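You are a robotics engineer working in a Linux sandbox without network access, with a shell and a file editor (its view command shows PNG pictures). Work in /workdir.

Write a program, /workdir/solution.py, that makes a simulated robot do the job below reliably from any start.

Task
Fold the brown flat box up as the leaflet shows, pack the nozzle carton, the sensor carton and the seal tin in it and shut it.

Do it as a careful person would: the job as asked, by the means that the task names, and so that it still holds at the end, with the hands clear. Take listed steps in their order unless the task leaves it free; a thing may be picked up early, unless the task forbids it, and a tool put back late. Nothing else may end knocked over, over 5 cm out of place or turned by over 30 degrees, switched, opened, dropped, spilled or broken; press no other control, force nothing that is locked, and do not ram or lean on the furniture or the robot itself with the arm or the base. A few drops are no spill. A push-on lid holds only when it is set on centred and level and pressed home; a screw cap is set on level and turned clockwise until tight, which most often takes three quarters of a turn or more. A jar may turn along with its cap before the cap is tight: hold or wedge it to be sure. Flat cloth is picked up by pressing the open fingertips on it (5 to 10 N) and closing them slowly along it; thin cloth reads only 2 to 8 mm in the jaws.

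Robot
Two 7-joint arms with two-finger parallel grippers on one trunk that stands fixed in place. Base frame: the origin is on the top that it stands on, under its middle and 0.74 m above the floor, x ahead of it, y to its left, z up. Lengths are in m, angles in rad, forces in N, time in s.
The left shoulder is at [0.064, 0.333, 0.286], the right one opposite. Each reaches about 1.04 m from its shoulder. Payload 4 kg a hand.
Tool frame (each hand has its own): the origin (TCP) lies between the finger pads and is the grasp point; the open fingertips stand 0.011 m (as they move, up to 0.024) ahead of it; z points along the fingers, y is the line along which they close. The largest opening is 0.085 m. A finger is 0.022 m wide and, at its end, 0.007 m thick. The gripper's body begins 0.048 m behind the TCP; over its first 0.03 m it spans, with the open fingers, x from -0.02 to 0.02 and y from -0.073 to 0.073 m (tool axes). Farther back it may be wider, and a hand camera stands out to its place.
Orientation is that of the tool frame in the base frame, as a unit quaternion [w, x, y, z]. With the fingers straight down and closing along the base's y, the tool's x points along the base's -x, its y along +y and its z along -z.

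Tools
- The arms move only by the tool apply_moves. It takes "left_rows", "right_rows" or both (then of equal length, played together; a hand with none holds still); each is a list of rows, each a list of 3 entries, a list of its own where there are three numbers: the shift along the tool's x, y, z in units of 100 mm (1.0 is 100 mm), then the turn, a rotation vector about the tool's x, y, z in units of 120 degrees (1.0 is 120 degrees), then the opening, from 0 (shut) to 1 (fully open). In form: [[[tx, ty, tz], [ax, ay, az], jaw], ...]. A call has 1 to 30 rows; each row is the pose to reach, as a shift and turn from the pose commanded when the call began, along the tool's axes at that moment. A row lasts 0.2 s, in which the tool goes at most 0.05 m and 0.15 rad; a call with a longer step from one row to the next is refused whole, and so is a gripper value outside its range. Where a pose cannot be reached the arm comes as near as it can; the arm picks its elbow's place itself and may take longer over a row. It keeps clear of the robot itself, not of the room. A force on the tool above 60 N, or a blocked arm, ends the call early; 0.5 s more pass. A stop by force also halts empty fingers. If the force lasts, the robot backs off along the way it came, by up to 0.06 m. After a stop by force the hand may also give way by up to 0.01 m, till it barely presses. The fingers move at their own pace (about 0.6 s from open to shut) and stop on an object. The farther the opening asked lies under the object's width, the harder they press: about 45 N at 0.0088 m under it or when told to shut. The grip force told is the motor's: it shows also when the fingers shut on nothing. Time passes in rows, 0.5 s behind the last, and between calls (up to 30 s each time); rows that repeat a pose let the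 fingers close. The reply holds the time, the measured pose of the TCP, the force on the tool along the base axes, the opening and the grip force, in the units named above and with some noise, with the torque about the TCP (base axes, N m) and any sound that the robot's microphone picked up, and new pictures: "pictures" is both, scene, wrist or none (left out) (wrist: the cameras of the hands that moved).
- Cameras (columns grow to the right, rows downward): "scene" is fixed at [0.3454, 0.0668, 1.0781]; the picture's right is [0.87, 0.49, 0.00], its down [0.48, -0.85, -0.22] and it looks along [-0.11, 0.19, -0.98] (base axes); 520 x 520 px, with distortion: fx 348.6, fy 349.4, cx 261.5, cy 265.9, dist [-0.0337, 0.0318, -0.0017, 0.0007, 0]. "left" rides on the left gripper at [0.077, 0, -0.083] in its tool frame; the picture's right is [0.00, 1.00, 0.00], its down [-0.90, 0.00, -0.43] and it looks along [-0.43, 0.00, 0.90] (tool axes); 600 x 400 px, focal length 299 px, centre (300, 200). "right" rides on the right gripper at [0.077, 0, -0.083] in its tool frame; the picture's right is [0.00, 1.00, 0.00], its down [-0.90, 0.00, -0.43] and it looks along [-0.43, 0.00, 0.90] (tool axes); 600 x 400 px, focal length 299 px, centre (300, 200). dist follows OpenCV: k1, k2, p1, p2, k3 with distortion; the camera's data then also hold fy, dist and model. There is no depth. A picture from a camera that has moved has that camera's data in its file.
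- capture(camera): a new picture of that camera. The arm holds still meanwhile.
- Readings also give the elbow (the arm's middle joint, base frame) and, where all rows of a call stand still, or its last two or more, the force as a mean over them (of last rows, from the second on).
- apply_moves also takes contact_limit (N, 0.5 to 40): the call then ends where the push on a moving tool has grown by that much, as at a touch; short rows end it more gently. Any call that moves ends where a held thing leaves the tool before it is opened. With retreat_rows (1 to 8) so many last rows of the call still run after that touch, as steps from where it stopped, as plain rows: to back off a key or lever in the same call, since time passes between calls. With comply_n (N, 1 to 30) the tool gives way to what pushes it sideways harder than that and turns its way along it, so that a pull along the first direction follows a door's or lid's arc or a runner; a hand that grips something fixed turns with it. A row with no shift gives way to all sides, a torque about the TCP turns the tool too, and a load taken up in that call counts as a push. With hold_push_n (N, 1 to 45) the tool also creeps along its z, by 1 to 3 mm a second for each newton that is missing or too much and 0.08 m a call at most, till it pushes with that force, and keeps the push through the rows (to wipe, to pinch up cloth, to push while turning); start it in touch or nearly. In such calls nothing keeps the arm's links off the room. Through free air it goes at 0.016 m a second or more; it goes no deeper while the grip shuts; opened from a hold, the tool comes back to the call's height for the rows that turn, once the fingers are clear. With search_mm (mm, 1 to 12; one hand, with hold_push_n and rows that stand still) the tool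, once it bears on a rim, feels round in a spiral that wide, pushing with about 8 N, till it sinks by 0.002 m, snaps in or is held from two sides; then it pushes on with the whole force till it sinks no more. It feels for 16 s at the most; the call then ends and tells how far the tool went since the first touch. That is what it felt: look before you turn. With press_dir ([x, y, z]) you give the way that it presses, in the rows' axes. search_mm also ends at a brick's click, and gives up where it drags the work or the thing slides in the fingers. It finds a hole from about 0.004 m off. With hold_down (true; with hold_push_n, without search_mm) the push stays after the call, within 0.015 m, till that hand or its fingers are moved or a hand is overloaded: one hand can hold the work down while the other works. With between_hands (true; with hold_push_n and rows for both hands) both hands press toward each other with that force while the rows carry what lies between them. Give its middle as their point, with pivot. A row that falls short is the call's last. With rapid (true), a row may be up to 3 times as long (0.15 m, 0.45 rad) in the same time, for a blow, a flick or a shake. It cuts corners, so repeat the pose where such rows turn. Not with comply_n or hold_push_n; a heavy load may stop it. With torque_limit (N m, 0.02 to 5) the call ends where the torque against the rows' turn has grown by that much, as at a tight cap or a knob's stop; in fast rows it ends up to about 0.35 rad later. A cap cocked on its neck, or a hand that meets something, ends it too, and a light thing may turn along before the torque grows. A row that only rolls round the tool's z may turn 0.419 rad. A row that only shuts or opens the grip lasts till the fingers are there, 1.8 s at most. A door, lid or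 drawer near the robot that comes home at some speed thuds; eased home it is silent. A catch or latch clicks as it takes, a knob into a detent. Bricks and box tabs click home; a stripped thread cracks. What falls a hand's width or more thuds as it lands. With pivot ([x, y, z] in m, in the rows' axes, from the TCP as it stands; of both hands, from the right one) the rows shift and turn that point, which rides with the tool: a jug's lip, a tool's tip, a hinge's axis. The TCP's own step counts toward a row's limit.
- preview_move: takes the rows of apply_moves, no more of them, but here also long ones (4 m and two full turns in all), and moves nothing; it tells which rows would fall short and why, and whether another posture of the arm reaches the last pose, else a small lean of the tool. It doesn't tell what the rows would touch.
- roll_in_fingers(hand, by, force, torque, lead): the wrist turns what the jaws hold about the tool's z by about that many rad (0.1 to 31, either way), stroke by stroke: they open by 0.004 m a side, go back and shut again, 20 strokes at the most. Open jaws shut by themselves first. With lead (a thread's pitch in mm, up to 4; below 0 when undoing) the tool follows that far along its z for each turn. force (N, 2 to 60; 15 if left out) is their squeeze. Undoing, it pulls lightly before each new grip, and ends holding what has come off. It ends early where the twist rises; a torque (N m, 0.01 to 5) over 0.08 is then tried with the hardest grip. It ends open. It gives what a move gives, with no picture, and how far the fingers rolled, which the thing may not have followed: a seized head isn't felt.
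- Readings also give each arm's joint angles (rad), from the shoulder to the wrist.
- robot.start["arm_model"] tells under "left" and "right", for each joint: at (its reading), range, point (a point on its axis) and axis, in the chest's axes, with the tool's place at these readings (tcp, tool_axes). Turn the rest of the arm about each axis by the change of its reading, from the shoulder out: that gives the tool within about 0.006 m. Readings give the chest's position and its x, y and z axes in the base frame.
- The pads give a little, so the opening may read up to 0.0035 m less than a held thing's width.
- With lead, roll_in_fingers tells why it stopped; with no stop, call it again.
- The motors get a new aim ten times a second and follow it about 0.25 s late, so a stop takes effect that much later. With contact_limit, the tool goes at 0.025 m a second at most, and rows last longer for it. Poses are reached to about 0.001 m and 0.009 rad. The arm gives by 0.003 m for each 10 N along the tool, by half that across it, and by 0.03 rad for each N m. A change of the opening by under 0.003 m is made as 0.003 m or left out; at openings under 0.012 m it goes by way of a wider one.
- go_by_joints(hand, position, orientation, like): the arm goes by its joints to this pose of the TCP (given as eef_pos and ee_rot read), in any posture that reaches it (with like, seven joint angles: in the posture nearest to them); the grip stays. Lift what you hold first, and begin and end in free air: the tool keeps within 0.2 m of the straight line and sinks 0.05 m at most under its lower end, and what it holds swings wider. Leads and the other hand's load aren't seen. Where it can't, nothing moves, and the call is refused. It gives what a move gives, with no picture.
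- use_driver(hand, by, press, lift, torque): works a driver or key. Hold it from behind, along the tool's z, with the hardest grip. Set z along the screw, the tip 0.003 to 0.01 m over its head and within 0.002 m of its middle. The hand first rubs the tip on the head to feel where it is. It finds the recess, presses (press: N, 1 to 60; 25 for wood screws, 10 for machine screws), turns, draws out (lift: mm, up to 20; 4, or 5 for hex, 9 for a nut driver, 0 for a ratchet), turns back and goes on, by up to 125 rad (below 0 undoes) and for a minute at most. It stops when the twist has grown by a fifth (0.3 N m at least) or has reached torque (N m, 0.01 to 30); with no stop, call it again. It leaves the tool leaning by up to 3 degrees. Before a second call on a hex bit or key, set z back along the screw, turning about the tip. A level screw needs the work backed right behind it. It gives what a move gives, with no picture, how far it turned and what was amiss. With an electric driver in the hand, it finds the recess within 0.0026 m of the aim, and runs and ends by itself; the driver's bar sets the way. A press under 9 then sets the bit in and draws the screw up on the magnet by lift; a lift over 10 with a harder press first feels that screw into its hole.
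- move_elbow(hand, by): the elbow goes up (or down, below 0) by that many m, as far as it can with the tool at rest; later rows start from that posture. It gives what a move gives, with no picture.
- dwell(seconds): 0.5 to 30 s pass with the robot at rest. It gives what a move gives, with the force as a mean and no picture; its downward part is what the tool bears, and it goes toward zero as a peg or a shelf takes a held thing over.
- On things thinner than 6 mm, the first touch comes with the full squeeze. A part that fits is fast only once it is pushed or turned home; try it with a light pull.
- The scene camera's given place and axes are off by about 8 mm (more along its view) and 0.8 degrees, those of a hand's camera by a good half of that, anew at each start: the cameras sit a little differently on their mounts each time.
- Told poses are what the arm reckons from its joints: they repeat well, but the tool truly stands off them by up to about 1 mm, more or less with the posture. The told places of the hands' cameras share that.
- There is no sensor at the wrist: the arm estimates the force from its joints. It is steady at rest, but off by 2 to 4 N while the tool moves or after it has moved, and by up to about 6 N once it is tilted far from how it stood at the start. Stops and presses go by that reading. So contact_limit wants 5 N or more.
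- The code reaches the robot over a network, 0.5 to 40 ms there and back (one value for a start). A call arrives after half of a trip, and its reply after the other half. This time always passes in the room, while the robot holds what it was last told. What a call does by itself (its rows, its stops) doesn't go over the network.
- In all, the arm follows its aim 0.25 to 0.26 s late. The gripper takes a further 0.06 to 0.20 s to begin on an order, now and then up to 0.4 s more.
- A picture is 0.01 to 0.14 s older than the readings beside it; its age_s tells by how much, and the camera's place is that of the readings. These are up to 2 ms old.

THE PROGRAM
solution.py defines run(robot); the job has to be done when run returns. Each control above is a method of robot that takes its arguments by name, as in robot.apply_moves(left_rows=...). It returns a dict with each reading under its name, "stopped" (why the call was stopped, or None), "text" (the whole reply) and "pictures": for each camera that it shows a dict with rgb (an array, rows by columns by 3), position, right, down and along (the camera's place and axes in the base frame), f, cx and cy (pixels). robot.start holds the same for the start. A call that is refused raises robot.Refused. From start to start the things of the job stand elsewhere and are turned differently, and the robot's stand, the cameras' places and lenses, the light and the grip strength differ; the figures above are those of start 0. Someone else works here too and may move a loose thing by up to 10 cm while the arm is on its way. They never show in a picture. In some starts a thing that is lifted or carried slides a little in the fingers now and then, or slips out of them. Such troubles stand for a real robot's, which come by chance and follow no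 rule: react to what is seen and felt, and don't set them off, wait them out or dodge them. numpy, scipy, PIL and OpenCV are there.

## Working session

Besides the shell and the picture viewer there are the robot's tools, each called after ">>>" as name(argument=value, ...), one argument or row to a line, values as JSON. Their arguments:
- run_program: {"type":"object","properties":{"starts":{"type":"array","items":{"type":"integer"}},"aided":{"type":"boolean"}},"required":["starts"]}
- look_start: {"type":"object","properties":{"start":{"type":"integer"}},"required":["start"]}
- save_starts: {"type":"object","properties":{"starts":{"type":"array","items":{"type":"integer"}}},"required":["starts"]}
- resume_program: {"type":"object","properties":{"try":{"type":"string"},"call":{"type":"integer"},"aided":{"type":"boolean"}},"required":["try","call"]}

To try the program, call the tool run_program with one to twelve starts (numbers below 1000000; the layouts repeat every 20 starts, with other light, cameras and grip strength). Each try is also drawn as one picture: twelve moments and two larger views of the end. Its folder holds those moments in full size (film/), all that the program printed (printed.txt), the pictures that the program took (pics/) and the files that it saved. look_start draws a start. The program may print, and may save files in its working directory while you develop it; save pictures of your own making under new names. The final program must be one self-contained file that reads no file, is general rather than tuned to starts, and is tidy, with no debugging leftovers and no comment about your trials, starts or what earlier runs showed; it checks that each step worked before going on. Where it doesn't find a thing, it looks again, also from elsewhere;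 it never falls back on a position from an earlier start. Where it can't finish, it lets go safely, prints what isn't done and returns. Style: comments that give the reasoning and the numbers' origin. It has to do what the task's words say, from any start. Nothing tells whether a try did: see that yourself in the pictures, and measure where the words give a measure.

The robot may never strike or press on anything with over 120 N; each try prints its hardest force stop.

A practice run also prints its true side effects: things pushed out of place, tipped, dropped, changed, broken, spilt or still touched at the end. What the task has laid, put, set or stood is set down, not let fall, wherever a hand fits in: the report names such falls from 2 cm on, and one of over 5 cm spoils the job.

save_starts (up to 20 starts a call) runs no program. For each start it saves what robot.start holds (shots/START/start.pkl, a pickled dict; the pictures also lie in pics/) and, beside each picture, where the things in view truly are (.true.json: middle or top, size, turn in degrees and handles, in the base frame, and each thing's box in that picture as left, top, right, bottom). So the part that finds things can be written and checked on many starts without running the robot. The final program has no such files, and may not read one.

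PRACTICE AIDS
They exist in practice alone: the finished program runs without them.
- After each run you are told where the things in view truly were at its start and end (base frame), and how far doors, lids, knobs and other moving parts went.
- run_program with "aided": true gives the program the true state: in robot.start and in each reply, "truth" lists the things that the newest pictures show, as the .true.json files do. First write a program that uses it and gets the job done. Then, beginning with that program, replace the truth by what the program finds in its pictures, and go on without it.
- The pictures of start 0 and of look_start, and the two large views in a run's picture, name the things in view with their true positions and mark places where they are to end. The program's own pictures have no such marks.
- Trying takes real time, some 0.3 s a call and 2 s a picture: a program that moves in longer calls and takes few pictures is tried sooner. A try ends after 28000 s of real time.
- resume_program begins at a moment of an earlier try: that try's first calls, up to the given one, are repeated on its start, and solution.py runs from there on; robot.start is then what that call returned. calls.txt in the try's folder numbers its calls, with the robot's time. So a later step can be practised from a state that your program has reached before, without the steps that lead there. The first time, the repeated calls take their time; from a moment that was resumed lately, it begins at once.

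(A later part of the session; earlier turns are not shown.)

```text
truly, at the end (base frame, m): brown flat box middle [0.285, 0.129, 0.002], turned -175.0 degrees; brown flat box inside top [0.285, 0.127, 0.003], turned -175.0 degrees; leaflet middle [0.499, -0.177, 0.133], turned -91.0 degrees; brown flat box back wall middle [0.292, 0.047, 0.026], turned to 87.7 degrees (shut 90.0, open 0.0); brown flat box lid middle [0.285, 0.122, 0.05], turned to 92.4 degrees (shut 90.0, open 0.0); brown flat box left lid wing middle [0.365, 0.132, 0.032], turned to 95.8 degrees (shut 90.0, open 0.0); brown flat box left side middle [0.37, 0.137, 0.026], turned to 91.3 degrees (shut 90.0, open 0.0); brown flat box right lid wing middle [0.204, 0.118, 0.032], turned to 92.8 degrees (shut 90.0, open 0.0); brown flat box right side middle [0.199, 0.121, 0.026], turned to 90.7 degrees (shut 90.0, open 0.0); brown flat box wall top middle [0.277, 0.207, 0.051], turned to 81.3 degrees (shut 90.0, open 0.0); brown flat box inner wall middle [0.278, 0.203, 0.027], turned to 97.7 degrees (shut 90.0, open 0.0); brown flat box front wall middle [0.277, 0.21, 0.026], turned to 89.5 degrees (shut 90.0, open 0.0)
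truly, parts that move: brown flat box left front ear turns from 90 (shut) to 0 (open) degrees: -0 at the start, -78.3 to 162.8 on the way, 89.6 at the end; brown flat box left side turns from 90 (shut) to 0 (open) degrees: 0 at the start, 0 to 160.8 on the way, 91.3 at the end; brown flat box left lid wing turns from 90 (shut) to 0 (open) degrees: 0 at the start, 0 to 163.7 on the way, 95.8 at the end; brown flat box left back ear turns from 90 (shut) to 0 (open) degrees: 0 at the start, -78.3 to 163.4 on the way, 92.6 at the end; brown flat box inner wall turns from 90 (shut) to 0 (open) degrees: 0 at the start, 0 to 108.7 on the way, 97.7 at the end; brown flat box wall top turns from 90 (shut) to 0 (open) degrees: -0 at the start, -0 to 81.3 on the way, 81.3 at the end; brown flat box front wall turns from 90 (shut) to 0 (open) degrees: -0 at the start, -0 to 90.2 on the way, 89.5 at the end; brown flat box right front ear turns from 90 (shut) to 0 (open) degrees: -0 at the start, -78.4 to 162.4 on the way, 89.6 at the end
Looking again: the sensor carton is not in the fingers.
The box is folded, packed and shut.

start 111: the program ran to its end; ended at 1496 s after 763 calls; force stops 0; side effects: none; picture: runs/084_start111/film.png
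truly, at the start (base frame, m): brown flat box middle [0.035, 0.154, 0.002], turned -5.0 degrees; nozzle carton middle [0.051, -0.226, 0.01], turned -27.0 degrees; brown flat box inside top [0.035, 0.155, 0.003], turned -5.0 degrees; sensor carton middle [-0.014, 0.645, 0.01], turned -22.0 degrees; seal tin middle [0.103, -0.123, 0.01], turned 84.0 degrees; brown flat box right front ear middle [0.137, 0.037, 0.002], turned to -0.0 degrees (shut 90.0, open 0.0); brown flat box right side middle [0.146, 0.144, 0.002], turned to 0.0 degrees (shut 90.0, open 0.0); brown flat box right back ear middle [0.155, 0.249, 0.002], turned to 0.0 degrees (shut 90.0, open 0.0); brown flat box front wall middle [0.026, 0.048, 0.002], turned to -0.0 degrees (shut 90.0, open 0.0); brown flat box wall top middle [0.024, 0.02, 0.002], turned to -0.0 degrees (shut 90.0, open 0.0); brown flat box inner wall middle [0.021, -0.007, 0.002], turned to 0.0 degrees (shut 90.0, open 0.0)
truly, at the end (base frame, m): brown flat box middle [0.145, -0.023, 0.002], turned 0.0 degrees; nozzle carton middle [0.113, -0.036, 0.013], turned -180.0 degrees; brown flat box inside top [0.145, -0.021, 0.003], turned 0.0 degrees; sensor carton middle [0.135, 0.02, 0.013], turned -179.0 degrees; brown flat box lid middle [0.145, -0.016, 0.051], turned to 92.0 degrees (shut 90.0, open 0.0); brown flat box right lid wing middle [0.226, -0.019, 0.032], turned to 94.7 degrees (shut 90.0, open 0.0); brown flat box back wall middle [0.145, 0.06, 0.026], turned to 87.8 degrees (shut 90.0, open 0.0); brown flat box right side middle [0.231, -0.022, 0.026], turned to 91.5 degrees (shut 90.0, open 0.0); brown flat box left back ear middle [0.086, 0.053, 0.025], turned to 94.3 degrees (shut 90.0, open 0.0); brown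 flat box wall top middle [0.146, -0.102, 0.051], turned to 80.8 degrees (shut 90.0, open 0.0); brown flat box left lid wing middle [0.065, -0.02, 0.032], turned to 95.8 degrees (shut 90.0, open 0.0); brown flat box lid flap middle [0.146, -0.093, 0.031], turned to 87.7 degrees (shut 90.0, open 0.0); brown flat box inner wall middle [0.146, -0.098, 0.027], turned to 98.3 degrees (shut 90.0, open 0.0); brown flat box left side middle [0.059, -0.024, 0.026], turned to 91.5 degrees (shut 90.0, open 0.0); brown flat box front wall middle [0.146, -0.105, 0.026], turned to 89.5 degrees (shut 90.0, open 0.0)
truly, parts that move: brown flat box right front ear turns from 90 (shut) to 0 (open) degrees: -0 at the start, -78.9 to 157.3 on the way, 89.6 at the end; brown flat box right side turns from 90 (shut) to 0 (open) degrees: 0 at the start, 0 to 161.2 on the way, 91.5 at the end; brown flat box right back ear turns from 90 (shut) to 0 (open) degrees: 0 at the start, -78.9 to 164.3 on the way, 94.3 at the end; brown flat box front wall turns from 90 (shut) to 0 (open) degrees: -0 at the start, -0 to 89.9 on the way, 89.5 at the end; brown flat box wall top turns from 90 (shut) to 0 (open) degrees: -0 at the start, -0 to 90 on the way, 80.8 at the end; brown flat box inner wall turns from 90 (shut) to 0 (open) degrees: 0 at the start, 0 to 108.9 on the way, 98.3 at the end; brown flat box right lid wing turns from 90 (shut) to 0 (open) degrees: 0 at the start, 0 to 162.3 on the way, 94.7 at the end; brown flat box lid flap turns from 90 (shut) to 0 (open) degrees: 0 at the start, 0 to 115.9 on the way, 87.7 at the end
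The box is folded, packed and shut.

start 112: the program ran to its end; ended at 1251 s after 615 calls; force stops 0; side effects: none; picture: runs/084_start112/film.png
truly, at the start (base frame, m): brown flat box middle [0.072, -0.149, 0.002], turned 175.0 degrees; nozzle carton middle [0.005, 0.18, 0.01], turned -168.0 degrees; brown flat box inside top [0.072, -0.151, 0.003], turned 175.0 degrees; sensor carton middle [0.235, -0.487, 0.01], turned -53.0 degrees; seal tin middle [0.108, 0.132, 0.01], turned 10.0 degrees; leaflet middle [0.406, -0.242, 0.133], turned -92.0 degrees; brown flat box left front ear middle [0.193, -0.053, 0.002], turned to -0.0 degrees (shut 90.0, open 0.0); brown flat box left side middle [0.183, -0.16, 0.002], turned to 0.0 degrees (shut 90.0, open 0.0); brown flat box left back ear middle [0.172, -0.265, 0.002], turned to 0.0 degrees (shut 90.0, open 0.0); brown flat box front wall middle [0.082, -0.043, 0.002], turned to -0.0 degrees (shut 90.0, open 0.0); brown flat box wall top middle [0.085, -0.015, 0.002], turned to -0.0 degrees (shut 90.0, open 0.0); brown flat box inner wall middle [0.087, 0.012, 0.002], turned to 0.0 degrees (shut 90.0, open 0.0)
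truly, at the end (base frame, m): brown flat box middle [0.215, -0.052, 0.002], turned 180.0 degrees; leaflet middle [0.406, -0.242, 0.133], turned -92.0 degrees; brown flat box back wall middle [0.215, -0.134, 0.026], turned to 87.5 degrees (shut 90.0, open 0.0); brown flat box lid middle [0.215, -0.059, 0.052], turned to 91.5 degrees (shut 90.0, open 0.0); brown flat box left lid wing middle [0.295, -0.055, 0.033], turned to 96.3 degrees (shut 90.0, open 0.0); brown flat box left side middle [0.301, -0.052, 0.026], turned to 90.7 degrees (shut 90.0, open 0.0); brown flat box right lid wing middle [0.135, -0.055, 0.033], turned to 95.9 degrees (shut 90.0, open 0.0); brown flat box right side middle [0.128, -0.052, 0.026], turned to 90.0 degrees (shut 90.0, open 0.0); brown flat box wall top middle [0.215, 0.027, 0.051], turned to 80.9 degrees (shut 90.0, open 0.0); brown flat box lid flap middle [0.215, 0.019, 0.033], turned to 88.1 degrees (shut 90.0, open 0.0); brown flat box inner wall middle [0.215, 0.023, 0.027], turned to 98.2 degrees (shut 90.0, open 0.0); brown flat box front wall middle [0.215, 0.03, 0.026], turned to 89.5 degrees (shut 90.0, open 0.0)
truly, parts that move: brown flat box left front ear turns from 90 (shut) to 0 (open) degrees: -0 at the start, -77.9 to 161.7 on the way, 89.6 at the end; brown flat box left side turns from 90 (shut) to 0 (open) degrees: 0 at the start, 0 to 160.7 on the way, 90.7 at the end; brown flat box left back ear turns from 90 (shut) to 0 (open) degrees: 0 at the start, -77.9 to 163.7 on the way, 91.9 at the end; brown flat box front wall turns from 90 (shut) to 0 (open) degrees: -0 at the start, -0 to 90.5 on the way, 89.5 at the end; brown flat box wall top turns from 90 (shut) to 0 (open) degrees: -0 at the start,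 -0.3 to 88.9 on the way, 80.9 at the end; brown flat box inner wall turns from 90 (shut) to 0 (open) degrees: 0 at the start, 0 to 109.4 on the way, 98.2 at the end; brown flat box lid flap turns from 90 (shut) to 0 (open) degrees: 0 at the start, 0 to 113.9 on the way, 88.1 at the end; brown flat box left lid wing turns from 90 (shut) to 0 (open) degrees: 0 at the start, 0 to 164.3 on the way, 96.3 at the end
The box is folded, packed and shut.

start 114: the program ran to its end; ended at 1177 s after 578 calls; force stops 0; side effects: none; picture: runs/084_start114/film.png
truly, at the start (base frame, m): brown flat box middle [0.183, -0.018, 0.002], turned 172.0 degrees; nozzle carton middle [0.024, 0.158, 0.01], turned 94.0 degrees; brown flat box inside top [0.183, -0.02, 0.003], turned 172.0 degrees; sensor carton middle [0.224, -0.489, 0.01], turned -11.0 degrees; seal tin middle [0.172, 0.24, 0.01], turned -79.0 degrees; leaflet middle [0.452, -0.242, 0.133], turned -101.0 degrees; brown flat box left front ear middle [0.307, 0.073, 0.002], turned to -0.0 degrees (shut 90.0, open 0.0); brown flat box left side middle [0.293, -0.033, 0.002], turned to 0.0 degrees (shut 90.0, open 0.0); brown flat box inner wall middle [0.205, 0.142, 0.002], turned to 0.0 degrees (shut 90.0, open 0.0); brown flat box wall top middle [0.201, 0.115, 0.002], turned to -0.0 degrees (shut 90.0, open 0.0); brown flat box front wall middle [0.197, 0.087, 0.002], turned to -0.0 degrees (shut 90.0, open 0.0); brown flat box left lid wing middle [0.254, -0.24, 0.002], turned to 0.0 degrees (shut 90.0, open 0.0); brown flat box left back ear middle [0.279, -0.138, 0.002], turned to 0.0 degrees (shut 90.0, open 0.0); brown flat box right front ear middle [0.087, 0.103, 0.002],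 turned to -0.0 degrees (shut 90.0, open 0.0); brown flat box back wall middle [0.168, -0.123, 0.002], turned to -0.0 degrees (shut 90.0, open 0.0)
truly, at the end (base frame, m): brown flat box inside top [0.275, -0.078, 0.003], turned 180.0 degrees; brown flat box lid middle [0.275, -0.083, 0.051], turned to 91.9 degrees (shut 90.0, open 0.0); brown flat box right lid wing middle [0.195, -0.08, 0.032], turned to 94.5 degrees (shut 90.0, open 0.0); brown flat box right side middle [0.189, -0.076, 0.026], turned to 89.8 degrees (shut 90.0, open 0.0); brown flat box wall top middle [0.275, 0.002, 0.051], turned to 81.5 degrees (shut 90.0, open 0.0); brown flat box back wall middle [0.275, -0.159, 0.026], turned to 87.7 degrees (shut 90.0, open 0.0); brown flat box lid flap middle [0.275, -0.006, 0.031], turned to 87.8 degrees (shut 90.0, open 0.0); brown flat box inner wall middle [0.275, -0.002, 0.027], turned to 97.6 degrees (shut 90.0, open 0.0); brown flat box front wall middle [0.275, 0.005, 0.026], turned to 89.5 degrees (shut 90.0, open 0.0); brown flat box left lid wing middle [0.355, -0.08, 0.032], turned to 95.5 degrees (shut 90.0, open 0.0); brown flat box left side middle [0.361, -0.077, 0.026], turned to 90.2 degrees (shut 90.0, open 0.0); leaflet middle [0.452, -0.242, 0.133], turned -101.0 degrees
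truly, parts that move: brown flat box left front ear turns from 90 (shut) to 0 (open) degrees: -0 at the start, -50.4 to 161.2 on the way, 89.6 at the end; brown flat box left side turns from 90 (shut) to 0 (open) degrees: 0 at the start, 0 to 155.1 on the way, 90.2 at the end; brown flat box inner wall turns from 90 (shut) to 0 (open) degrees: 0 at the start, 0 to 108.9 on the way, 97.6 at the end; brown flat box wall top turns from 90 (shut) to 0 (open) degrees: -0 at the start, -0 to 81.5 on the way, 81.5 at the end; brown flat box front wall turns from 90 (shut) to 0 (open) degrees: -0 at the start, -0.4 to 90.5 on the way, 89.5 at the end; brown flat box left lid wing turns from 90 (shut) to 0 (open) degrees: 0 at the start, 0 to 162.8 on the way, 95.5 at the end; brown flat box left back ear turns from 90 (shut) to 0 (open) degrees: 0 at the start, -60.1 to 160.7 on the way, 92.9 at the end; brown flat box right front ear turns from 90 (shut) to 0 (open) degrees: -0 at the start, -78.6 to 164.7 on the way, 89.6 at the end
The box is folded, packed and shut.

start 115: the program ran to its end; ended at 1103 s after 522 calls; force stops 0; side effects: none; picture: runs/084_start115/film.png
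truly, at the start (base frame, m): brown flat box middle [0.229, 0.128, 0.002], turned 8.0 degrees; nozzle carton middle [0.269, -0.164, 0.01], turned 43.0 degrees; brown flat box inside top [0.229, 0.13, 0.003], turned 8.0 degrees; sensor carton middle [0.024, 0.596, 0.01], turned 103.0 degrees; seal tin middle [0.124, -0.073, 0.01], turned 8.0 degrees; brown flat box right front ear middle [0.354, 0.038, 0.002], turned to -0.0 degrees (shut 90.0, open 0.0); brown flat box right side middle [0.339, 0.144, 0.002], turned to 0.0 degrees (shut 90.0, open 0.0); brown flat box wall top middle [0.248, -0.005, 0.002], turned to -0.0 degrees (shut 90.0, open 0.0); brown flat box front wall middle [0.244, 0.023, 0.002], turned to -0.0 degrees (shut 90.0, open 0.0); brown flat box inner wall middle [0.252, -0.032, 0.002], turned to 0.0 degrees (shut 90.0, open 0.0); brown flat box right lid wing middle [0.299, 0.351, 0.002], turned to 0.0 degrees (shut 90.0, open 0.0); brown flat box right back ear middle [0.324, 0.249, 0.002], turned to 0.0 degrees (shut 90.0, open 0.0); brown flat box lid flap middle [0.186, 0.429, 0.002], turned to 0.0 degrees (shut 90.0, open 0.0); brown flat box left front ear middle [0.134, 0.006, 0.002], turned to -0.0 degrees (shut 90.0, open 0.0); brown flat box back wall middle [0.214, 0.233, 0.002], turned to -0.0 degrees (shut 90.0, open 0.0); brown flat box left side middle [0.119, 0.112, 0.002], turned to 0.0 degrees (shut 90.0, open 0.0)
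truly, at the end (base frame, m): brown flat box middle [0.291, -0.026, 0.002], turned 6.0 degrees; nozzle carton middle [0.261, -0.04, 0.013], turned 5.0 degrees; brown flat box inside top [0.291, -0.024, 0.003], turned 6.0 degrees; sensor carton middle [0.272, 0.018, 0.013], turned 5.0 degrees; seal tin middle [0.334, -0.032, 0.013], turned 133.0 degrees; brown flat box lid middle [0.291, -0.019, 0.05], turned to 92.2 degrees (shut 90.0, open 0.0); brown flat box right back ear middle [0.342, 0.058, 0.026], turned to 91.0 degrees (shut 90.0, open 0.0); brown flat box right lid wing middle [0.37, -0.014, 0.032], turned to 96.9 degrees (shut 90.0, open 0.0); brown flat box back wall middle [0.283, 0.056, 0.026], turned to 87.9 degrees (shut 90.0, open 0.0); brown flat box right side middle [0.377, -0.017, 0.026], turned to 90.9 degrees (shut 90.0, open 0.0); brown flat box left back ear middle [0.225, 0.044, 0.026], turned to 93.8 degrees (shut 90.0, open 0.0); brown flat box wall top middle [0.3, -0.104, 0.051], turned to 81.1 degrees (shut 90.0, open 0.0); brown flat box lid flap middle [0.299, -0.096, 0.03], turned to 87.6 degrees (shut 90.0, open 0.0); brown flat box left lid wing middle [0.211, -0.03, 0.032], turned to 95.4 degrees (shut 90.0, open 0.0); brown flat box inner wall middle [0.299, -0.1, 0.027], turned to 97.9 degrees (shut 90.0, open 0.0); brown flat box left side middle [0.206, -0.035, 0.026], turned to 90.4 degrees (shut 90.0, open 0.0)
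truly, parts that move: brown flat box right front ear turns from 90 (shut) to 0 (open) degrees: -0 at the start, -78.5 to 160.3 on the way, 89.6 at the end; brown flat box right side turns from 90 (shut) to 0 (open) degrees: 0 at the start, 0 to 160.9 on the way, 90.9 at the end; brown flat box wall top turns from 90 (shut) to 0 (open) degrees: -0 at the start, -0.2 to 89.4 on the way, 81.1 at the end; brown flat box front wall turns from 90 (shut) to 0 (open) degrees: -0 at the start, -0.8 to 90.3 on the way, 89.5 at the end; brown flat box inner wall turns from 90 (shut) to 0 (open) degrees: 0 at the start, 0 to 109.6 on the way, 97.9 at the end; brown flat box right lid wing turns from 90 (shut) to 0 (open) degrees: 0 at the start, 0 to 165.5 on the way, 96.9 at the end; brown flat box right back ear turns from 90 (shut) to 0 (open) degrees: 0 at the start, -78.5 to 156.4 on the way, 91 at the end; brown flat box lid flap turns from 90 (shut) to 0 (open) degrees: 0 at the start, 0 to 121.6 on the way, 87.6 at the end
The box is folded, packed and shut.

start 118: the program ran to its end; ended at 1375 s after 717 calls; force stops 0; side effects: none; picture: runs/084_start118/film.png
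truly, at the start (base frame, m): brown flat box middle [0.142, 0.131, 0.002], turned -173.0 degrees; nozzle carton middle [0.309, 0.386, 0.01], turned -166.0 degrees; brown flat box inside top [0.142, 0.129, 0.003], turned -173.0 degrees; sensor carton middle [0.32, -0.278, 0.01], turned 134.0 degrees; seal tin middle [0.151, 0.532, 0.01], turned 4.0 degrees; leaflet middle [0.448, 0.084, 0.133], turned -72.0 degrees; brown flat box left back ear middle [0.265, 0.04, 0.002], turned to 0.0 degrees (shut 90.0, open 0.0); brown flat box left lid wing middle [0.268, -0.065, 0.002], turned to 0.0 degrees (shut 90.0, open 0.0); brown flat box left side middle [0.252, 0.145, 0.002], turned to 0.0 degrees (shut 90.0, open 0.0); brown flat box back wall middle [0.155, 0.025, 0.002], turned to -0.0 degrees (shut 90.0, open 0.0); brown flat box lid middle [0.168, -0.075, 0.002], turned to 0.0 degrees (shut 90.0, open 0.0); brown flat box left front ear middle [0.238, 0.251, 0.002], turned to -0.0 degrees (shut 90.0, open 0.0); brown flat box lid flap middle [0.18, -0.171, 0.002], turned to 0.0 degrees (shut 90.0, open 0.0); brown flat box front wall middle [0.128, 0.236, 0.002], turned to -0.0 degrees (shut 90.0, open 0.0); brown flat box right lid wing middle [0.068, -0.091, 0.002], turned to 0.0 degrees (shut 90.0, open 0.0); brown flat box right back ear middle [0.045, 0.012, 0.002], turned to 0.0 degrees (shut 90.0, open 0.0)
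truly, at the end (base frame, m): brown flat box middle [0.23, 0.021, 0.002], turned -174.0 degrees; brown flat box back wall middle [0.239, -0.061, 0.026], turned to 87.5 degrees (shut 90.0, open 0.0); brown flat box lid middle [0.231, 0.014, 0.052], turned to 91.5 degrees (shut 90.0, open 0.0); brown flat box left lid wing middle [0.311, 0.026, 0.033], turned to 94.4 degrees (shut 90.0, open 0.0); brown flat box left side middle [0.316, 0.03, 0.026], turned to 91.4 degrees (shut 90.0, open 0.0); brown flat box right lid wing middle [0.151, 0.009, 0.033], turned to 93.7 degrees (shut 90.0, open 0.0); brown flat box right side middle [0.145, 0.012, 0.026], turned to 91.0 degrees (shut 90.0, open 0.0); leaflet middle [0.448, 0.084, 0.133], turned -72.0 degrees; brown flat box wall top middle [0.222, 0.099, 0.051], turned to 81.5 degrees (shut 90.0, open 0.0); brown flat box lid flap middle [0.223, 0.091, 0.033], turned to 88.1 degrees (shut 90.0, open 0.0); brown flat box inner wall middle [0.223, 0.096, 0.027], turned to 97.6 degrees (shut 90.0, open 0.0); brown flat box front wall middle [0.222, 0.103, 0.026], turned to 89.5 degrees (shut 90.0, open 0.0)
truly, parts that move: brown flat box left back ear turns from 90 (shut) to 0 (open) degrees: 0 at the start, -78.8 to 155.8 on the way, 89.5 at the end; brown flat box left lid wing turns from 90 (shut) to 0 (open) degrees: 0 at the start, 0 to 161.1 on the way, 94.4 at the end; brown flat box left side turns from 90 (shut) to 0 (open) degrees: 0 at the start, 0 to 161.1 on the way, 91.4 at the end; brown flat box back wall turns from 90 (shut) to 0 (open) degrees: -0 at the start, -0.1 to 90.5 on the way, 87.5 at the end; brown flat box lid turns from 90 (shut) to 0 (open) degrees: 0 at the start, -0.3 to 91.5 on the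 way, 91.5 at the end; brown flat box left front ear turns from 90 (shut) to 0 (open) degrees: -0 at the start, -78.9 to 161.8 on the way, 89.6 at the end; brown flat box lid flap turns from 90 (shut) to 0 (open) degrees: 0 at the start, 0 to 119.3 on the way, 88.1 at the end; brown flat box front wall turns from 90 (shut) to 0 (open) degrees: -0 at the start, -0.2 to 90.5 on the way, 89.5 at the end
Looking again: the sensor carton is not in the fingers.
Looking again: stopped in row 9 (left hand): the held thing left the tool.
The box is folded, packed and shut.

start 107: the program ran to its end; ended at 1444 s after 706 calls; force stops 0; side effects: none; picture: runs/084_start107/film.png
truly, at the start (base frame, m): brown flat box middle [0.079, -0.152, 0.002], turned 177.0 degrees; nozzle carton middle [0.252, 0.242, 0.01], turned -10.0 degrees; brown flat box inside top [0.079, -0.154, 0.003], turned 177.0 degrees; sensor carton middle [0.144, -0.624, 0.01], turned 179.0 degrees; seal tin middle [-0.003, 0.165, 0.01], turned 97.0 degrees; leaflet middle [0.415, -0.103, 0.133], turned -72.0 degrees; brown flat box left front ear middle [0.196, -0.051, 0.002], turned to -0.0 degrees (shut 90.0, open 0.0); brown flat box left side middle [0.19, -0.158, 0.002], turned to 0.0 degrees (shut 90.0, open 0.0)
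truly, at the end (base frame, m): brown flat box middle [0.244, -0.303, 0.002], turned 159.0 degrees; nozzle carton middle [0.281, -0.304, 0.013], turned -21.0 degrees; brown flat box inside top [0.243, -0.304, 0.003], turned 159.0 degrees; sensor carton middle [0.24, -0.349, 0.013], turned 160.0 degrees; seal tin middle [0.21, -0.278, 0.013], turned 47.0 degrees; brown flat box wall top middle [0.272, -0.229, 0.051], turned to 80.7 degrees (shut 90.0, open 0.0); brown flat box lid middle [0.242, -0.309, 0.05], turned to 92.6 degrees (shut 90.0, open 0.0); brown flat box lid flap middle [0.269, -0.237, 0.03], turned to 87.1 degrees (shut 90.0, open 0.0); brown flat box inner wall middle [0.271, -0.233, 0.027], turned to 98.4 degrees (shut 90.0, open 0.0); brown flat box left lid wing middle [0.318, -0.335, 0.031], turned to 93.4 degrees (shut 90.0, open 0.0); brown flat box front wall middle [0.273, -0.226, 0.026], turned to 89.5 degrees (shut 90.0, open 0.0); brown flat box left side middle [0.325, -0.334, 0.026], turned to 89.8 degrees (shut 90.0, open 0.0); leaflet middle [0.415, -0.103, 0.133], turned -72.0 degrees; brown flat box right lid wing middle [0.168, -0.277, 0.031], turned to 95.5 degrees (shut 90.0, open 0.0); brown flat box left back ear middle [0.271, -0.396, 0.026], turned to 91.9 degrees (shut 90.0, open 0.0); brown flat box right side middle [0.163, -0.272, 0.026], turned to 90.0 degrees (shut 90.0, open 0.0)
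truly, parts that move: brown flat box left front ear turns from 90 (shut) to 0 (open) degrees: -0 at the start, -78.5 to 161.1 on the way, 89.6 at the end; brown flat box left side turns from 90 (shut) to 0 (open) degrees: 0 at the start, 0 to 160.9 on the way, 89.8 at the end; brown flat box left lid wing turns from 90 (shut) to 0 (open) degrees: 0 at the start, 0 to 159.6 on the way, 93.4 at the end; brown flat box left back ear turns from 90 (shut) to 0 (open) degrees: 0 at the start, -78.5 to 164.9 on the way, 91.9 at the end; brown flat box lid flap turns from 90 (shut) to 0 (open) degrees: 0 at the start, 0 to 111.6 on the way, 87.1 at the end; brown flat box lid turns from 90 (shut) to 0 (open) degrees: 0 at the start, -0.5 to 92.6 on the way, 92.6 at the end; brown flat box back wall turns from 90 (shut) to 0 (open) degrees: -0 at the start, -1.3 to 90.7 on the way, 87.7 at the end; brown flat box front wall turns from 90 (shut) to 0 (open) degrees: -0 at the start, -0.2 to 90.5 on the way, 89.5 at the end
The box is folded, packed and shut.

start 124: the program ran to its end; ended at 1533 s after 790 calls; force stops 1, the hardest at 60 N; side effects: none; picture: runs/084_start124/film.png
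truly, at the start (base frame, m): brown flat box middle [0.154, 0.076, 0.002], turned -179.0 degrees; nozzle carton middle [0.256, 0.361, 0.01], turned -96.0 degrees; brown flat box inside top [0.154, 0.074, 0.003], turned -179.0 degrees; leaflet middle [0.433, 0.003, 0.133], turned -103.0 degrees; brown flat box left side middle [0.266, 0.078, 0.002], turned to 0.0 degrees (shut 90.0, open 0.0); brown flat box left back ear middle [0.267, -0.028, 0.002], turned to 0.0 degrees (shut 90.0, open 0.0); brown flat box left front ear middle [0.264, 0.185, 0.002], turned to -0.0 degrees (shut 90.0, open 0.0); brown flat box left lid wing middle [0.258, -0.133, 0.002], turned to 0.0 degrees (shut 90.0, open 0.0); brown flat box back wall middle [0.156, -0.03, 0.002], turned to -0.0 degrees (shut 90.0, open 0.0); brown flat box front wall middle [0.153, 0.182, 0.002], turned to -0.0 degrees (shut 90.0, open 0.0); brown flat box wall top middle [0.153, 0.21, 0.002], turned to -0.0 degrees (shut 90.0, open 0.0); brown flat box inner wall middle [0.152, 0.238, 0.002], turned to 0.0 degrees (shut 90.0, open 0.0); brown flat box lid middle [0.157, -0.131, 0.002], turned to 0.0 degrees (shut 90.0, open 0.0); brown flat box right side middle [0.043, 0.075, 0.002], turned to 0.0 degrees (shut 90.0, open 0.0); brown flat box right back ear middle [0.045, -0.031, 0.002], turned to 0.0 degrees (shut 90.0, open 0.0); brown flat box right front ear middle [0.042, 0.182, 0.002], turned to -0.0 degrees (shut 90.0, open 0.0)
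truly, at the end (base frame, m): brown flat box left back ear middle [0.253, -0.148, 0.026], turned to 91.5 degrees (shut 90.0, open 0.0); brown flat box lid middle [0.186, -0.084, 0.051], turned to 92.3 degrees (shut 90.0, open 0.0); brown flat box back wall middle [0.195, -0.159, 0.026], turned to 87.6 degrees (shut 90.0, open 0.0); brown flat box left lid wing middle [0.267, -0.072, 0.032], turned to 91.6 degrees (shut 90.0, open 0.0); brown flat box left side middle [0.271, -0.067, 0.026], turned to 90.3 degrees (shut 90.0, open 0.0); leaflet middle [0.433, 0.003, 0.133], turned -103.0 degrees; brown flat box wall top middle [0.176, 0.001, 0.051], turned to 81.1 degrees (shut 90.0, open 0.0); brown flat box right lid wing middle [0.105, -0.091, 0.032], turned to 92.6 degrees (shut 90.0, open 0.0); brown flat box lid flap middle [0.177, -0.008, 0.031], turned to 87.4 degrees (shut 90.0, open 0.0); brown flat box right side middle [0.1, -0.087, 0.026], turned to 91.3 degrees (shut 90.0, open 0.0); brown flat box inner wall middle [0.177, -0.003, 0.027], turned to 97.9 degrees (shut 90.0, open 0.0); brown flat box front wall middle [0.176, 0.004, 0.026], turned to 89.5 degrees (shut 90.0, open 0.0)
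truly, parts that move: brown flat box left side turns from 90 (shut) to 0 (open) degrees: 0 at the start, 0 to 160.9 on the way, 90.3 at the end; brown flat box left back ear turns from 90 (shut) to 0 (open) degrees: 0 at the start, -78.5 to 160.5 on the way, 91.5 at the end; brown flat box left front ear turns from 90 (shut) to 0 (open) degrees: -0 at the start, -78.5 to 159 on the way, 89.6 at the end; brown flat box left lid wing turns from 90 (shut) to 0 (open) degrees: 0 at the start, 0 to 157.1 on the way, 91.6 at the end; brown flat box back wall turns from 90 (shut) to 0 (open) degrees: -0 at the start, -0.5 to 90.6 on the way, 87.6 at the end; brown flat box front wall turns from 90 (shut) to 0 (open) degrees: -0 at the start, -0.1 to 90.5 on the way, 89.5 at the end; brown flat box wall top turns from 90 (shut) to 0 (open) degrees: -0 at the start, -0.3 to 96 on the way, 81.1 at the end; brown flat box inner wall turns from 90 (shut) to 0 (open) degrees: 0 at the start, 0 to 110.2 on the way, 97.9 at the end
Looking again: stopped in row 2 (right hand): the force on the tool passed its limit at 60 N (the readings are from after the stop).
Looking again: the left hand did not reach its pose.
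Looking again: the sensor carton is not in the fingers.
The box is folded, packed and shut.

start 100: the program ran to its end; ended at 1134 s after 559 calls; force stops 0; side effects: none; picture: runs/084_start100/film.png
truly, at the start (base frame, m): brown flat box middle [0.106, 0.165, 0.002], turned 18.0 degrees; nozzle carton middle [0.138, -0.198, 0.01], turned -15.0 degrees; brown flat box inside top [0.105, 0.166, 0.003], turned 18.0 degrees; sensor carton middle [0.255, 0.532, 0.01], turned -88.0 degrees; seal tin middle [0.135, -0.084, 0.01], turned -75.0 degrees; brown flat box right front ear middle [0.245, 0.097, 0.002], turned to -0.0 degrees (shut 90.0, open 0.0); brown flat box right side middle [0.211, 0.199, 0.002], turned to 0.0 degrees (shut 90.0, open 0.0); brown flat box inner wall middle [0.156, 0.011, 0.002], turned to 0.0 degrees (shut 90.0, open 0.0); brown flat box wall top middle [0.147, 0.037, 0.002], turned to -0.0 degrees (shut 90.0, open 0.0); brown flat box front wall middle [0.139, 0.064, 0.002], turned to -0.0 degrees (shut 90.0, open 0.0); brown flat box right lid wing middle [0.136, 0.396, 0.002], turned to 0.0 degrees (shut 90.0, open 0.0); brown flat box right back ear middle [0.179, 0.3, 0.002], turned to 0.0 degrees (shut 90.0, open 0.0)
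truly, at the end (base frame, m): brown flat box middle [0.235, 0.026, 0.002], turned -7.0 degrees; nozzle carton middle [0.202, 0.019, 0.013], turned 174.0 degrees; brown flat box inside top [0.235, 0.027, 0.003], turned -7.0 degrees; sensor carton middle [0.226, 0.074, 0.013], turned 173.0 degrees; seal tin middle [0.275, 0.011, 0.013], turned 8.0 degrees; brown flat box back wall middle [0.245, 0.108, 0.026], turned to 87.5 degrees (shut 90.0, open 0.0); brown flat box left back ear middle [0.186, 0.11, 0.025], turned to 91.5 degrees (shut 90.0, open 0.0); brown flat box lid middle [0.236, 0.033, 0.051], turned to 92.1 degrees (shut 90.0, open 0.0); brown flat box right back ear middle [0.302, 0.096, 0.025], turned to 90.6 degrees (shut 90.0, open 0.0); brown flat box left lid wing middle [0.155, 0.039, 0.032], turned to 94.2 degrees (shut 90.0, open 0.0); brown flat box right lid wing middle [0.315, 0.02, 0.032], turned to 94.6 degrees (shut 90.0, open 0.0); brown flat box left side middle [0.15, 0.036, 0.026], turned to 91.1 degrees (shut 90.0, open 0.0); brown flat box right side middle [0.32, 0.015, 0.026], turned to 91.4 degrees (shut 90.0, open 0.0); brown flat box wall top middle [0.225, -0.052, 0.051], turned to 80.9 degrees (shut 90.0, open 0.0); brown flat box lid flap middle [0.226, -0.044, 0.031], turned to 87.5 degrees (shut 90.0, open 0.0); brown flat box inner wall middle [0.226, -0.049, 0.027], turned to 98.2 degrees (shut 90.0, open 0.0)
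truly, parts that move: brown flat box right front ear turns from 90 (shut) to 0 (open) degrees: -0 at the start, -77.9 to 162.8 on the way, 89.6 at the end; brown flat box right side turns from 90 (shut) to 0 (open) degrees: 0 at the start, 0 to 160.7 on the way, 91.4 at the end; brown flat box inner wall turns from 90 (shut) to 0 (open) degrees: 0 at the start, -0.1 to 107.9 on the way, 98.2 at the end; brown flat box wall top turns from 90 (shut) to 0 (open) degrees: -0 at the start, -0 to 96.7 on the way, 80.9 at the end; brown flat box front wall turns from 90 (shut) to 0 (open) degrees: -0 at the start, -0 to 90 on the way, 89.5 at the end; brown flat box right lid wing turns from 90 (shut) to 0 (open) degrees: 0 at the start, 0 to 161.5 on the way, 94.6 at the end; brown flat box right back ear turns from 90 (shut) to 0 (open) degrees: 0 at the start, -77.9 to 156.1 on the way, 90.6 at the end; brown flat box back wall turns from 90 (shut) to 0 (open) degrees: -0 at the start, -1.8 to 90.5 on the way, 87.5 at the end
The box is folded, packed and shut.
```

View /workdir/runs/084_start124/film.png

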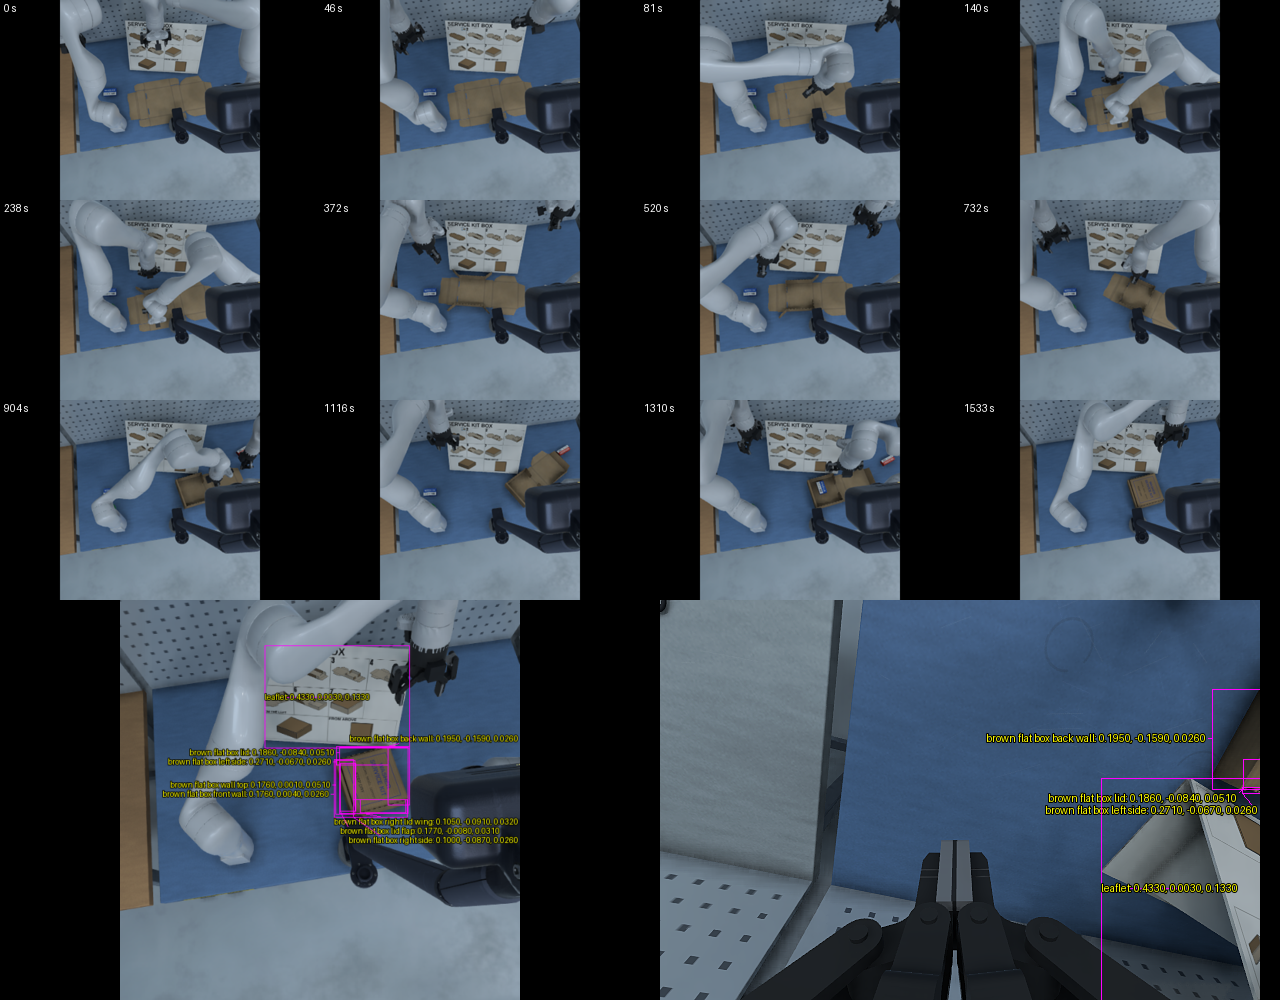

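View /workdir/runs/084_start118/film.png

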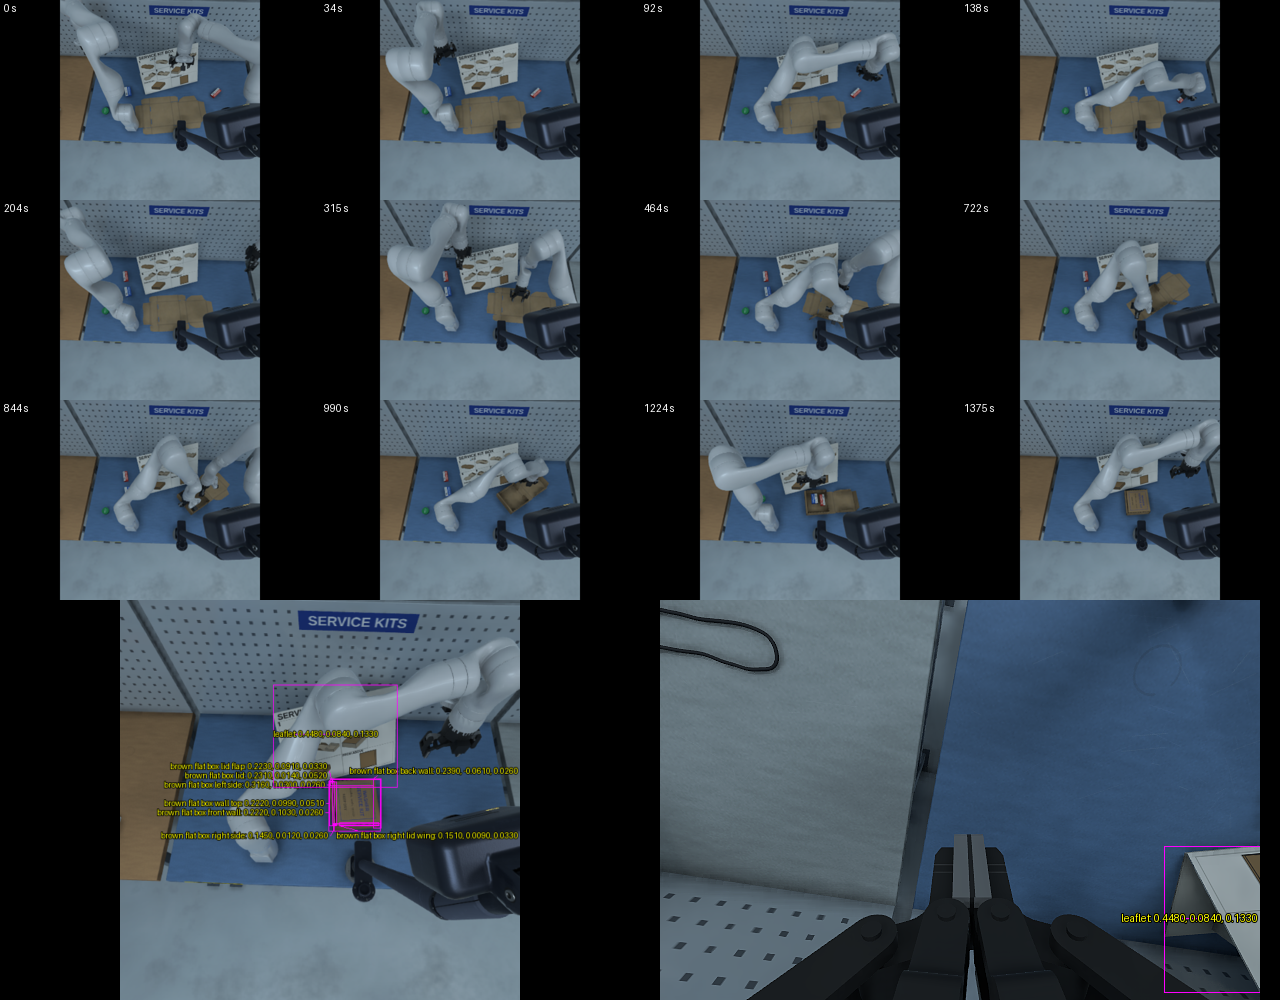

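```bash
cd /workdir; ls runs/084_start118 runs/084_start118/film; ls runs/084_start118/pics | tail -8; ls runs/084_start118/pics | wc -l; tail -5 runs/084_start118/calls.txt | cut -c1-200; cmp solution.py final_b.py && echo same
```

```text
runs/084_start118:
calls.txt
film
film.png
pics
printed.txt
solution.py

runs/084_start118/film:
00_0s.png
01_34s.png
02_92s.png
03_138s.png
04_204s.png
05_315s.png
06_464s.png
07_722s.png
08_844s.png
09_990s.png
10_1224s.png
11_1375s.png
750_left.json
750_left.png
752_left.json
752_left.png
773_left.json
773_left.png
777_left.json
777_left.png
232
713 1370.3 s capture
714 1371.6 s apply_moves
715 1373.7 s apply_moves
716 1374.8 s move_elbow
717 1374.8 s capture
same
```

```bash
cd /workdir; cat > dev/mont.py <<'EOF'
import sys, glob, cv2, numpy as np, json
run = sys.argv[1]; tiles = []
for d in sorted(glob.glob('runs/%s_start*' % run)):
    pics = sorted(glob.glob(d + '/pics/*.png'), key=lambda f: int(f.split('/')[-1].split('_')[0]))[-16:]
    def score(f):
        h = cv2.cvtColor(cv2.imread(f), cv2.COLOR_BGR2HSV).astype(int)
        g = (abs(h[..., 0] - 65) < 18) & (h[..., 1] > 110) & (h[..., 2] > 30); r = ((h[..., 0] < 5) | (h[..., 0] > 170)) & (h[..., 1] > 120) & (h[..., 2] > 50)
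        c = np.argwhere(g | r).mean(axis=0) if (g | r).any() else (200, 300)
        return min(g.sum(), 3 * r.sum()), c
    s = [score(f) for f in pics]; top = max(x[0] for x in s)
    k = max(i for i, x in enumerate(s) if x[0] > 0.5 * top); c = np.clip(s[k][1], (110, 110), (290, 490)).astype(int)
    a = cv2.imread(pics[k])[c[0] - 110:c[0] + 110, c[1] - 110:c[1] + 110]
    b = cv2.resize(cv2.imread(pics[-2])[0:340, 130:470], (220, 220), interpolation=cv2.INTER_AREA)
    t = np.hstack([a, b]); t = np.clip(t * 1.3, 0, 255).astype(np.uint8); cv2.putText(t, d.split('start')[1], (4, 18), 0, 0.6, (0, 255, 255), 2); tiles.append(t)
while len(tiles) % 3: tiles.append(tiles[0] * 0)
cv2.imwrite('/tmp/mont_%s.png' % run, np.vstack([np.hstack(tiles[i:i + 3]) for i in range(0, len(tiles), 3)]))
EOF
python dev/mont.py 084; for s in 116 103 118 124; do echo == $s; cat runs/084_start$s/printed.txt | cut -c1-220; done
```

```text
== 116
Looking again: the seal tin is not in the fingers.
The box is folded, packed and shut.
== 103
Looking again: the sensor carton is not in the fingers.
The box is folded, packed and shut.
== 118
Looking again: the sensor carton is not in the fingers.
Looking again: stopped in row 9 (left hand): the held thing left the tool.
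The box is folded, packed and shut.
== 124
Looking again: stopped in row 2 (right hand): the force on the tool passed its limit at 60 N (the readings are from after the stop).
Looking again: the left hand did not reach its pose.
Looking again: the sensor carton is not in the fingers.
The box is folded, packed and shut.
```

View /tmp/mont_084.png

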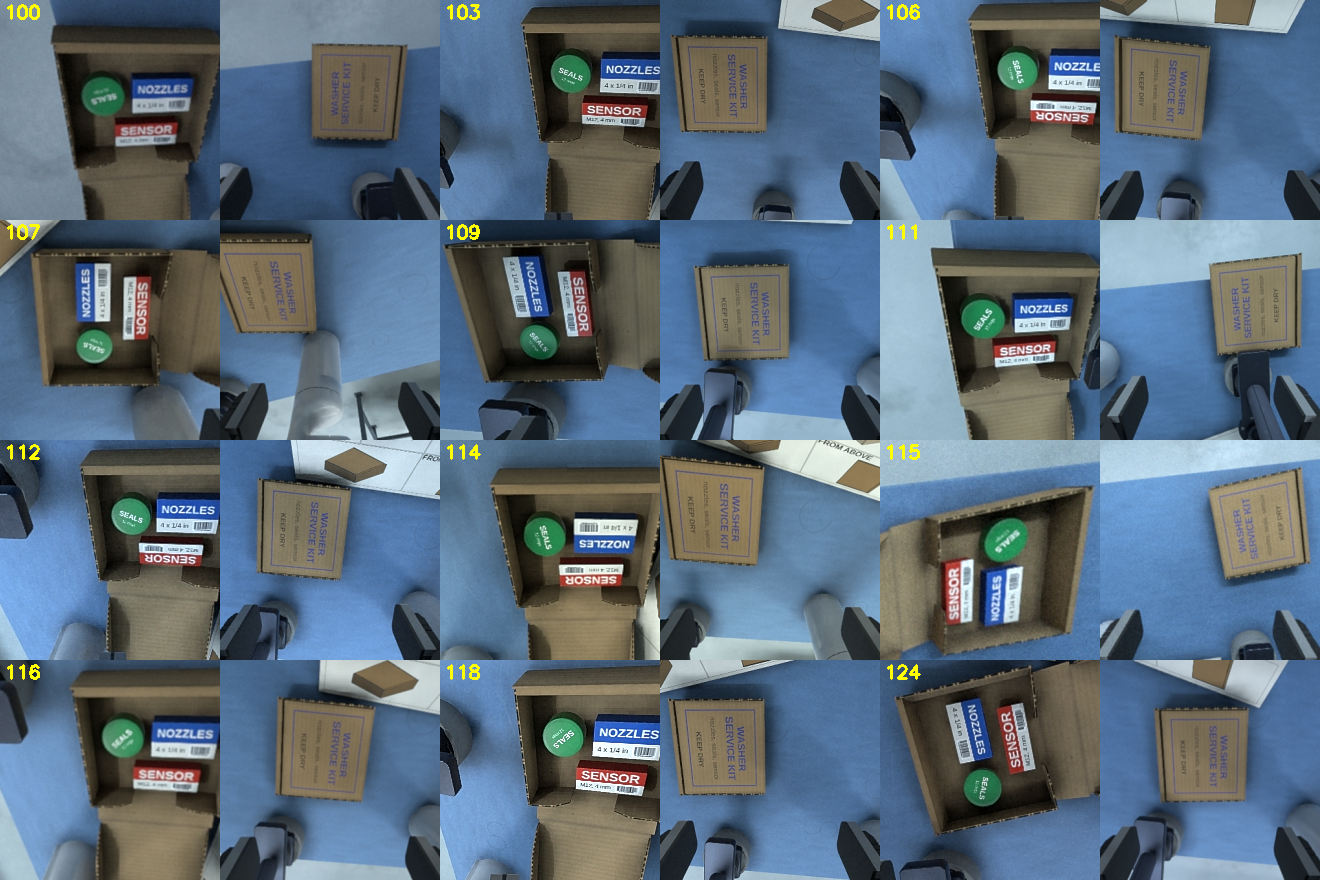

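```bash
cd /workdir; python - <<'EOF'
import cv2, glob, numpy as np
t=[]
for s in (100,111):
    d='runs/084_start%d'%s
    pics = sorted(glob.glob(d + '/pics/*.png'), key=lambda f: int(f.split('/')[-1].split('_')[0]))
    f=cv2.resize(cv2.imread(sorted(glob.glob(d+'/film/*.png'))[-1]),(400,400))
    t.append(np.hstack([f,cv2.imread(pics[-2])]))
cv2.imwrite('/tmp/edge.png',np.vstack(t))
EOF
grep -n "on_bench" src/*.py | cut -c1-200
```

```text
src/b_sight.py:388:        if not 1e-4 < area * (np.linalg.norm(seed - view.eye) / view.focal) ** 2 < 8e-3 or room.on_bench(seed) < 0:
src/b_sight.py:419:    doubtful = grey & (view.room.on_bench(view.on_level(pixels, 0)) < 0.008)
src/c_plan.py:289:    def on_bench(self, points):
src/c_plan.py:317:        return np.minimum.reduce([footing.query(points[..., :2])[0], self.hand_distance(points, items), self.on_bench(points)])
src/c_plan.py:323:                   self.on_bench(placed(place, PANELS["base"].outline)).min() + OVERHANG]
src/c_plan.py:453:                inside = room.on_bench(placed(place, self.feet))
src/c_plan.py:459:            k = np.flatnonzero((hold > 0) & (room.on_bench(placed(place, self.pressed)).min(axis=1) > 0.004))
src/c_plan.py:600:        margin = np.array([min(room.card_margin(points, place), room.on_bench(placed(place, points.mean(axis=0))) - 0.035)
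src/d_job.py:504:        free = np.minimum.reduce([room.on_bench(spots), room.leaflet_distance(spots), cKDTree(card).query(spots)[0] - 0.04]
```

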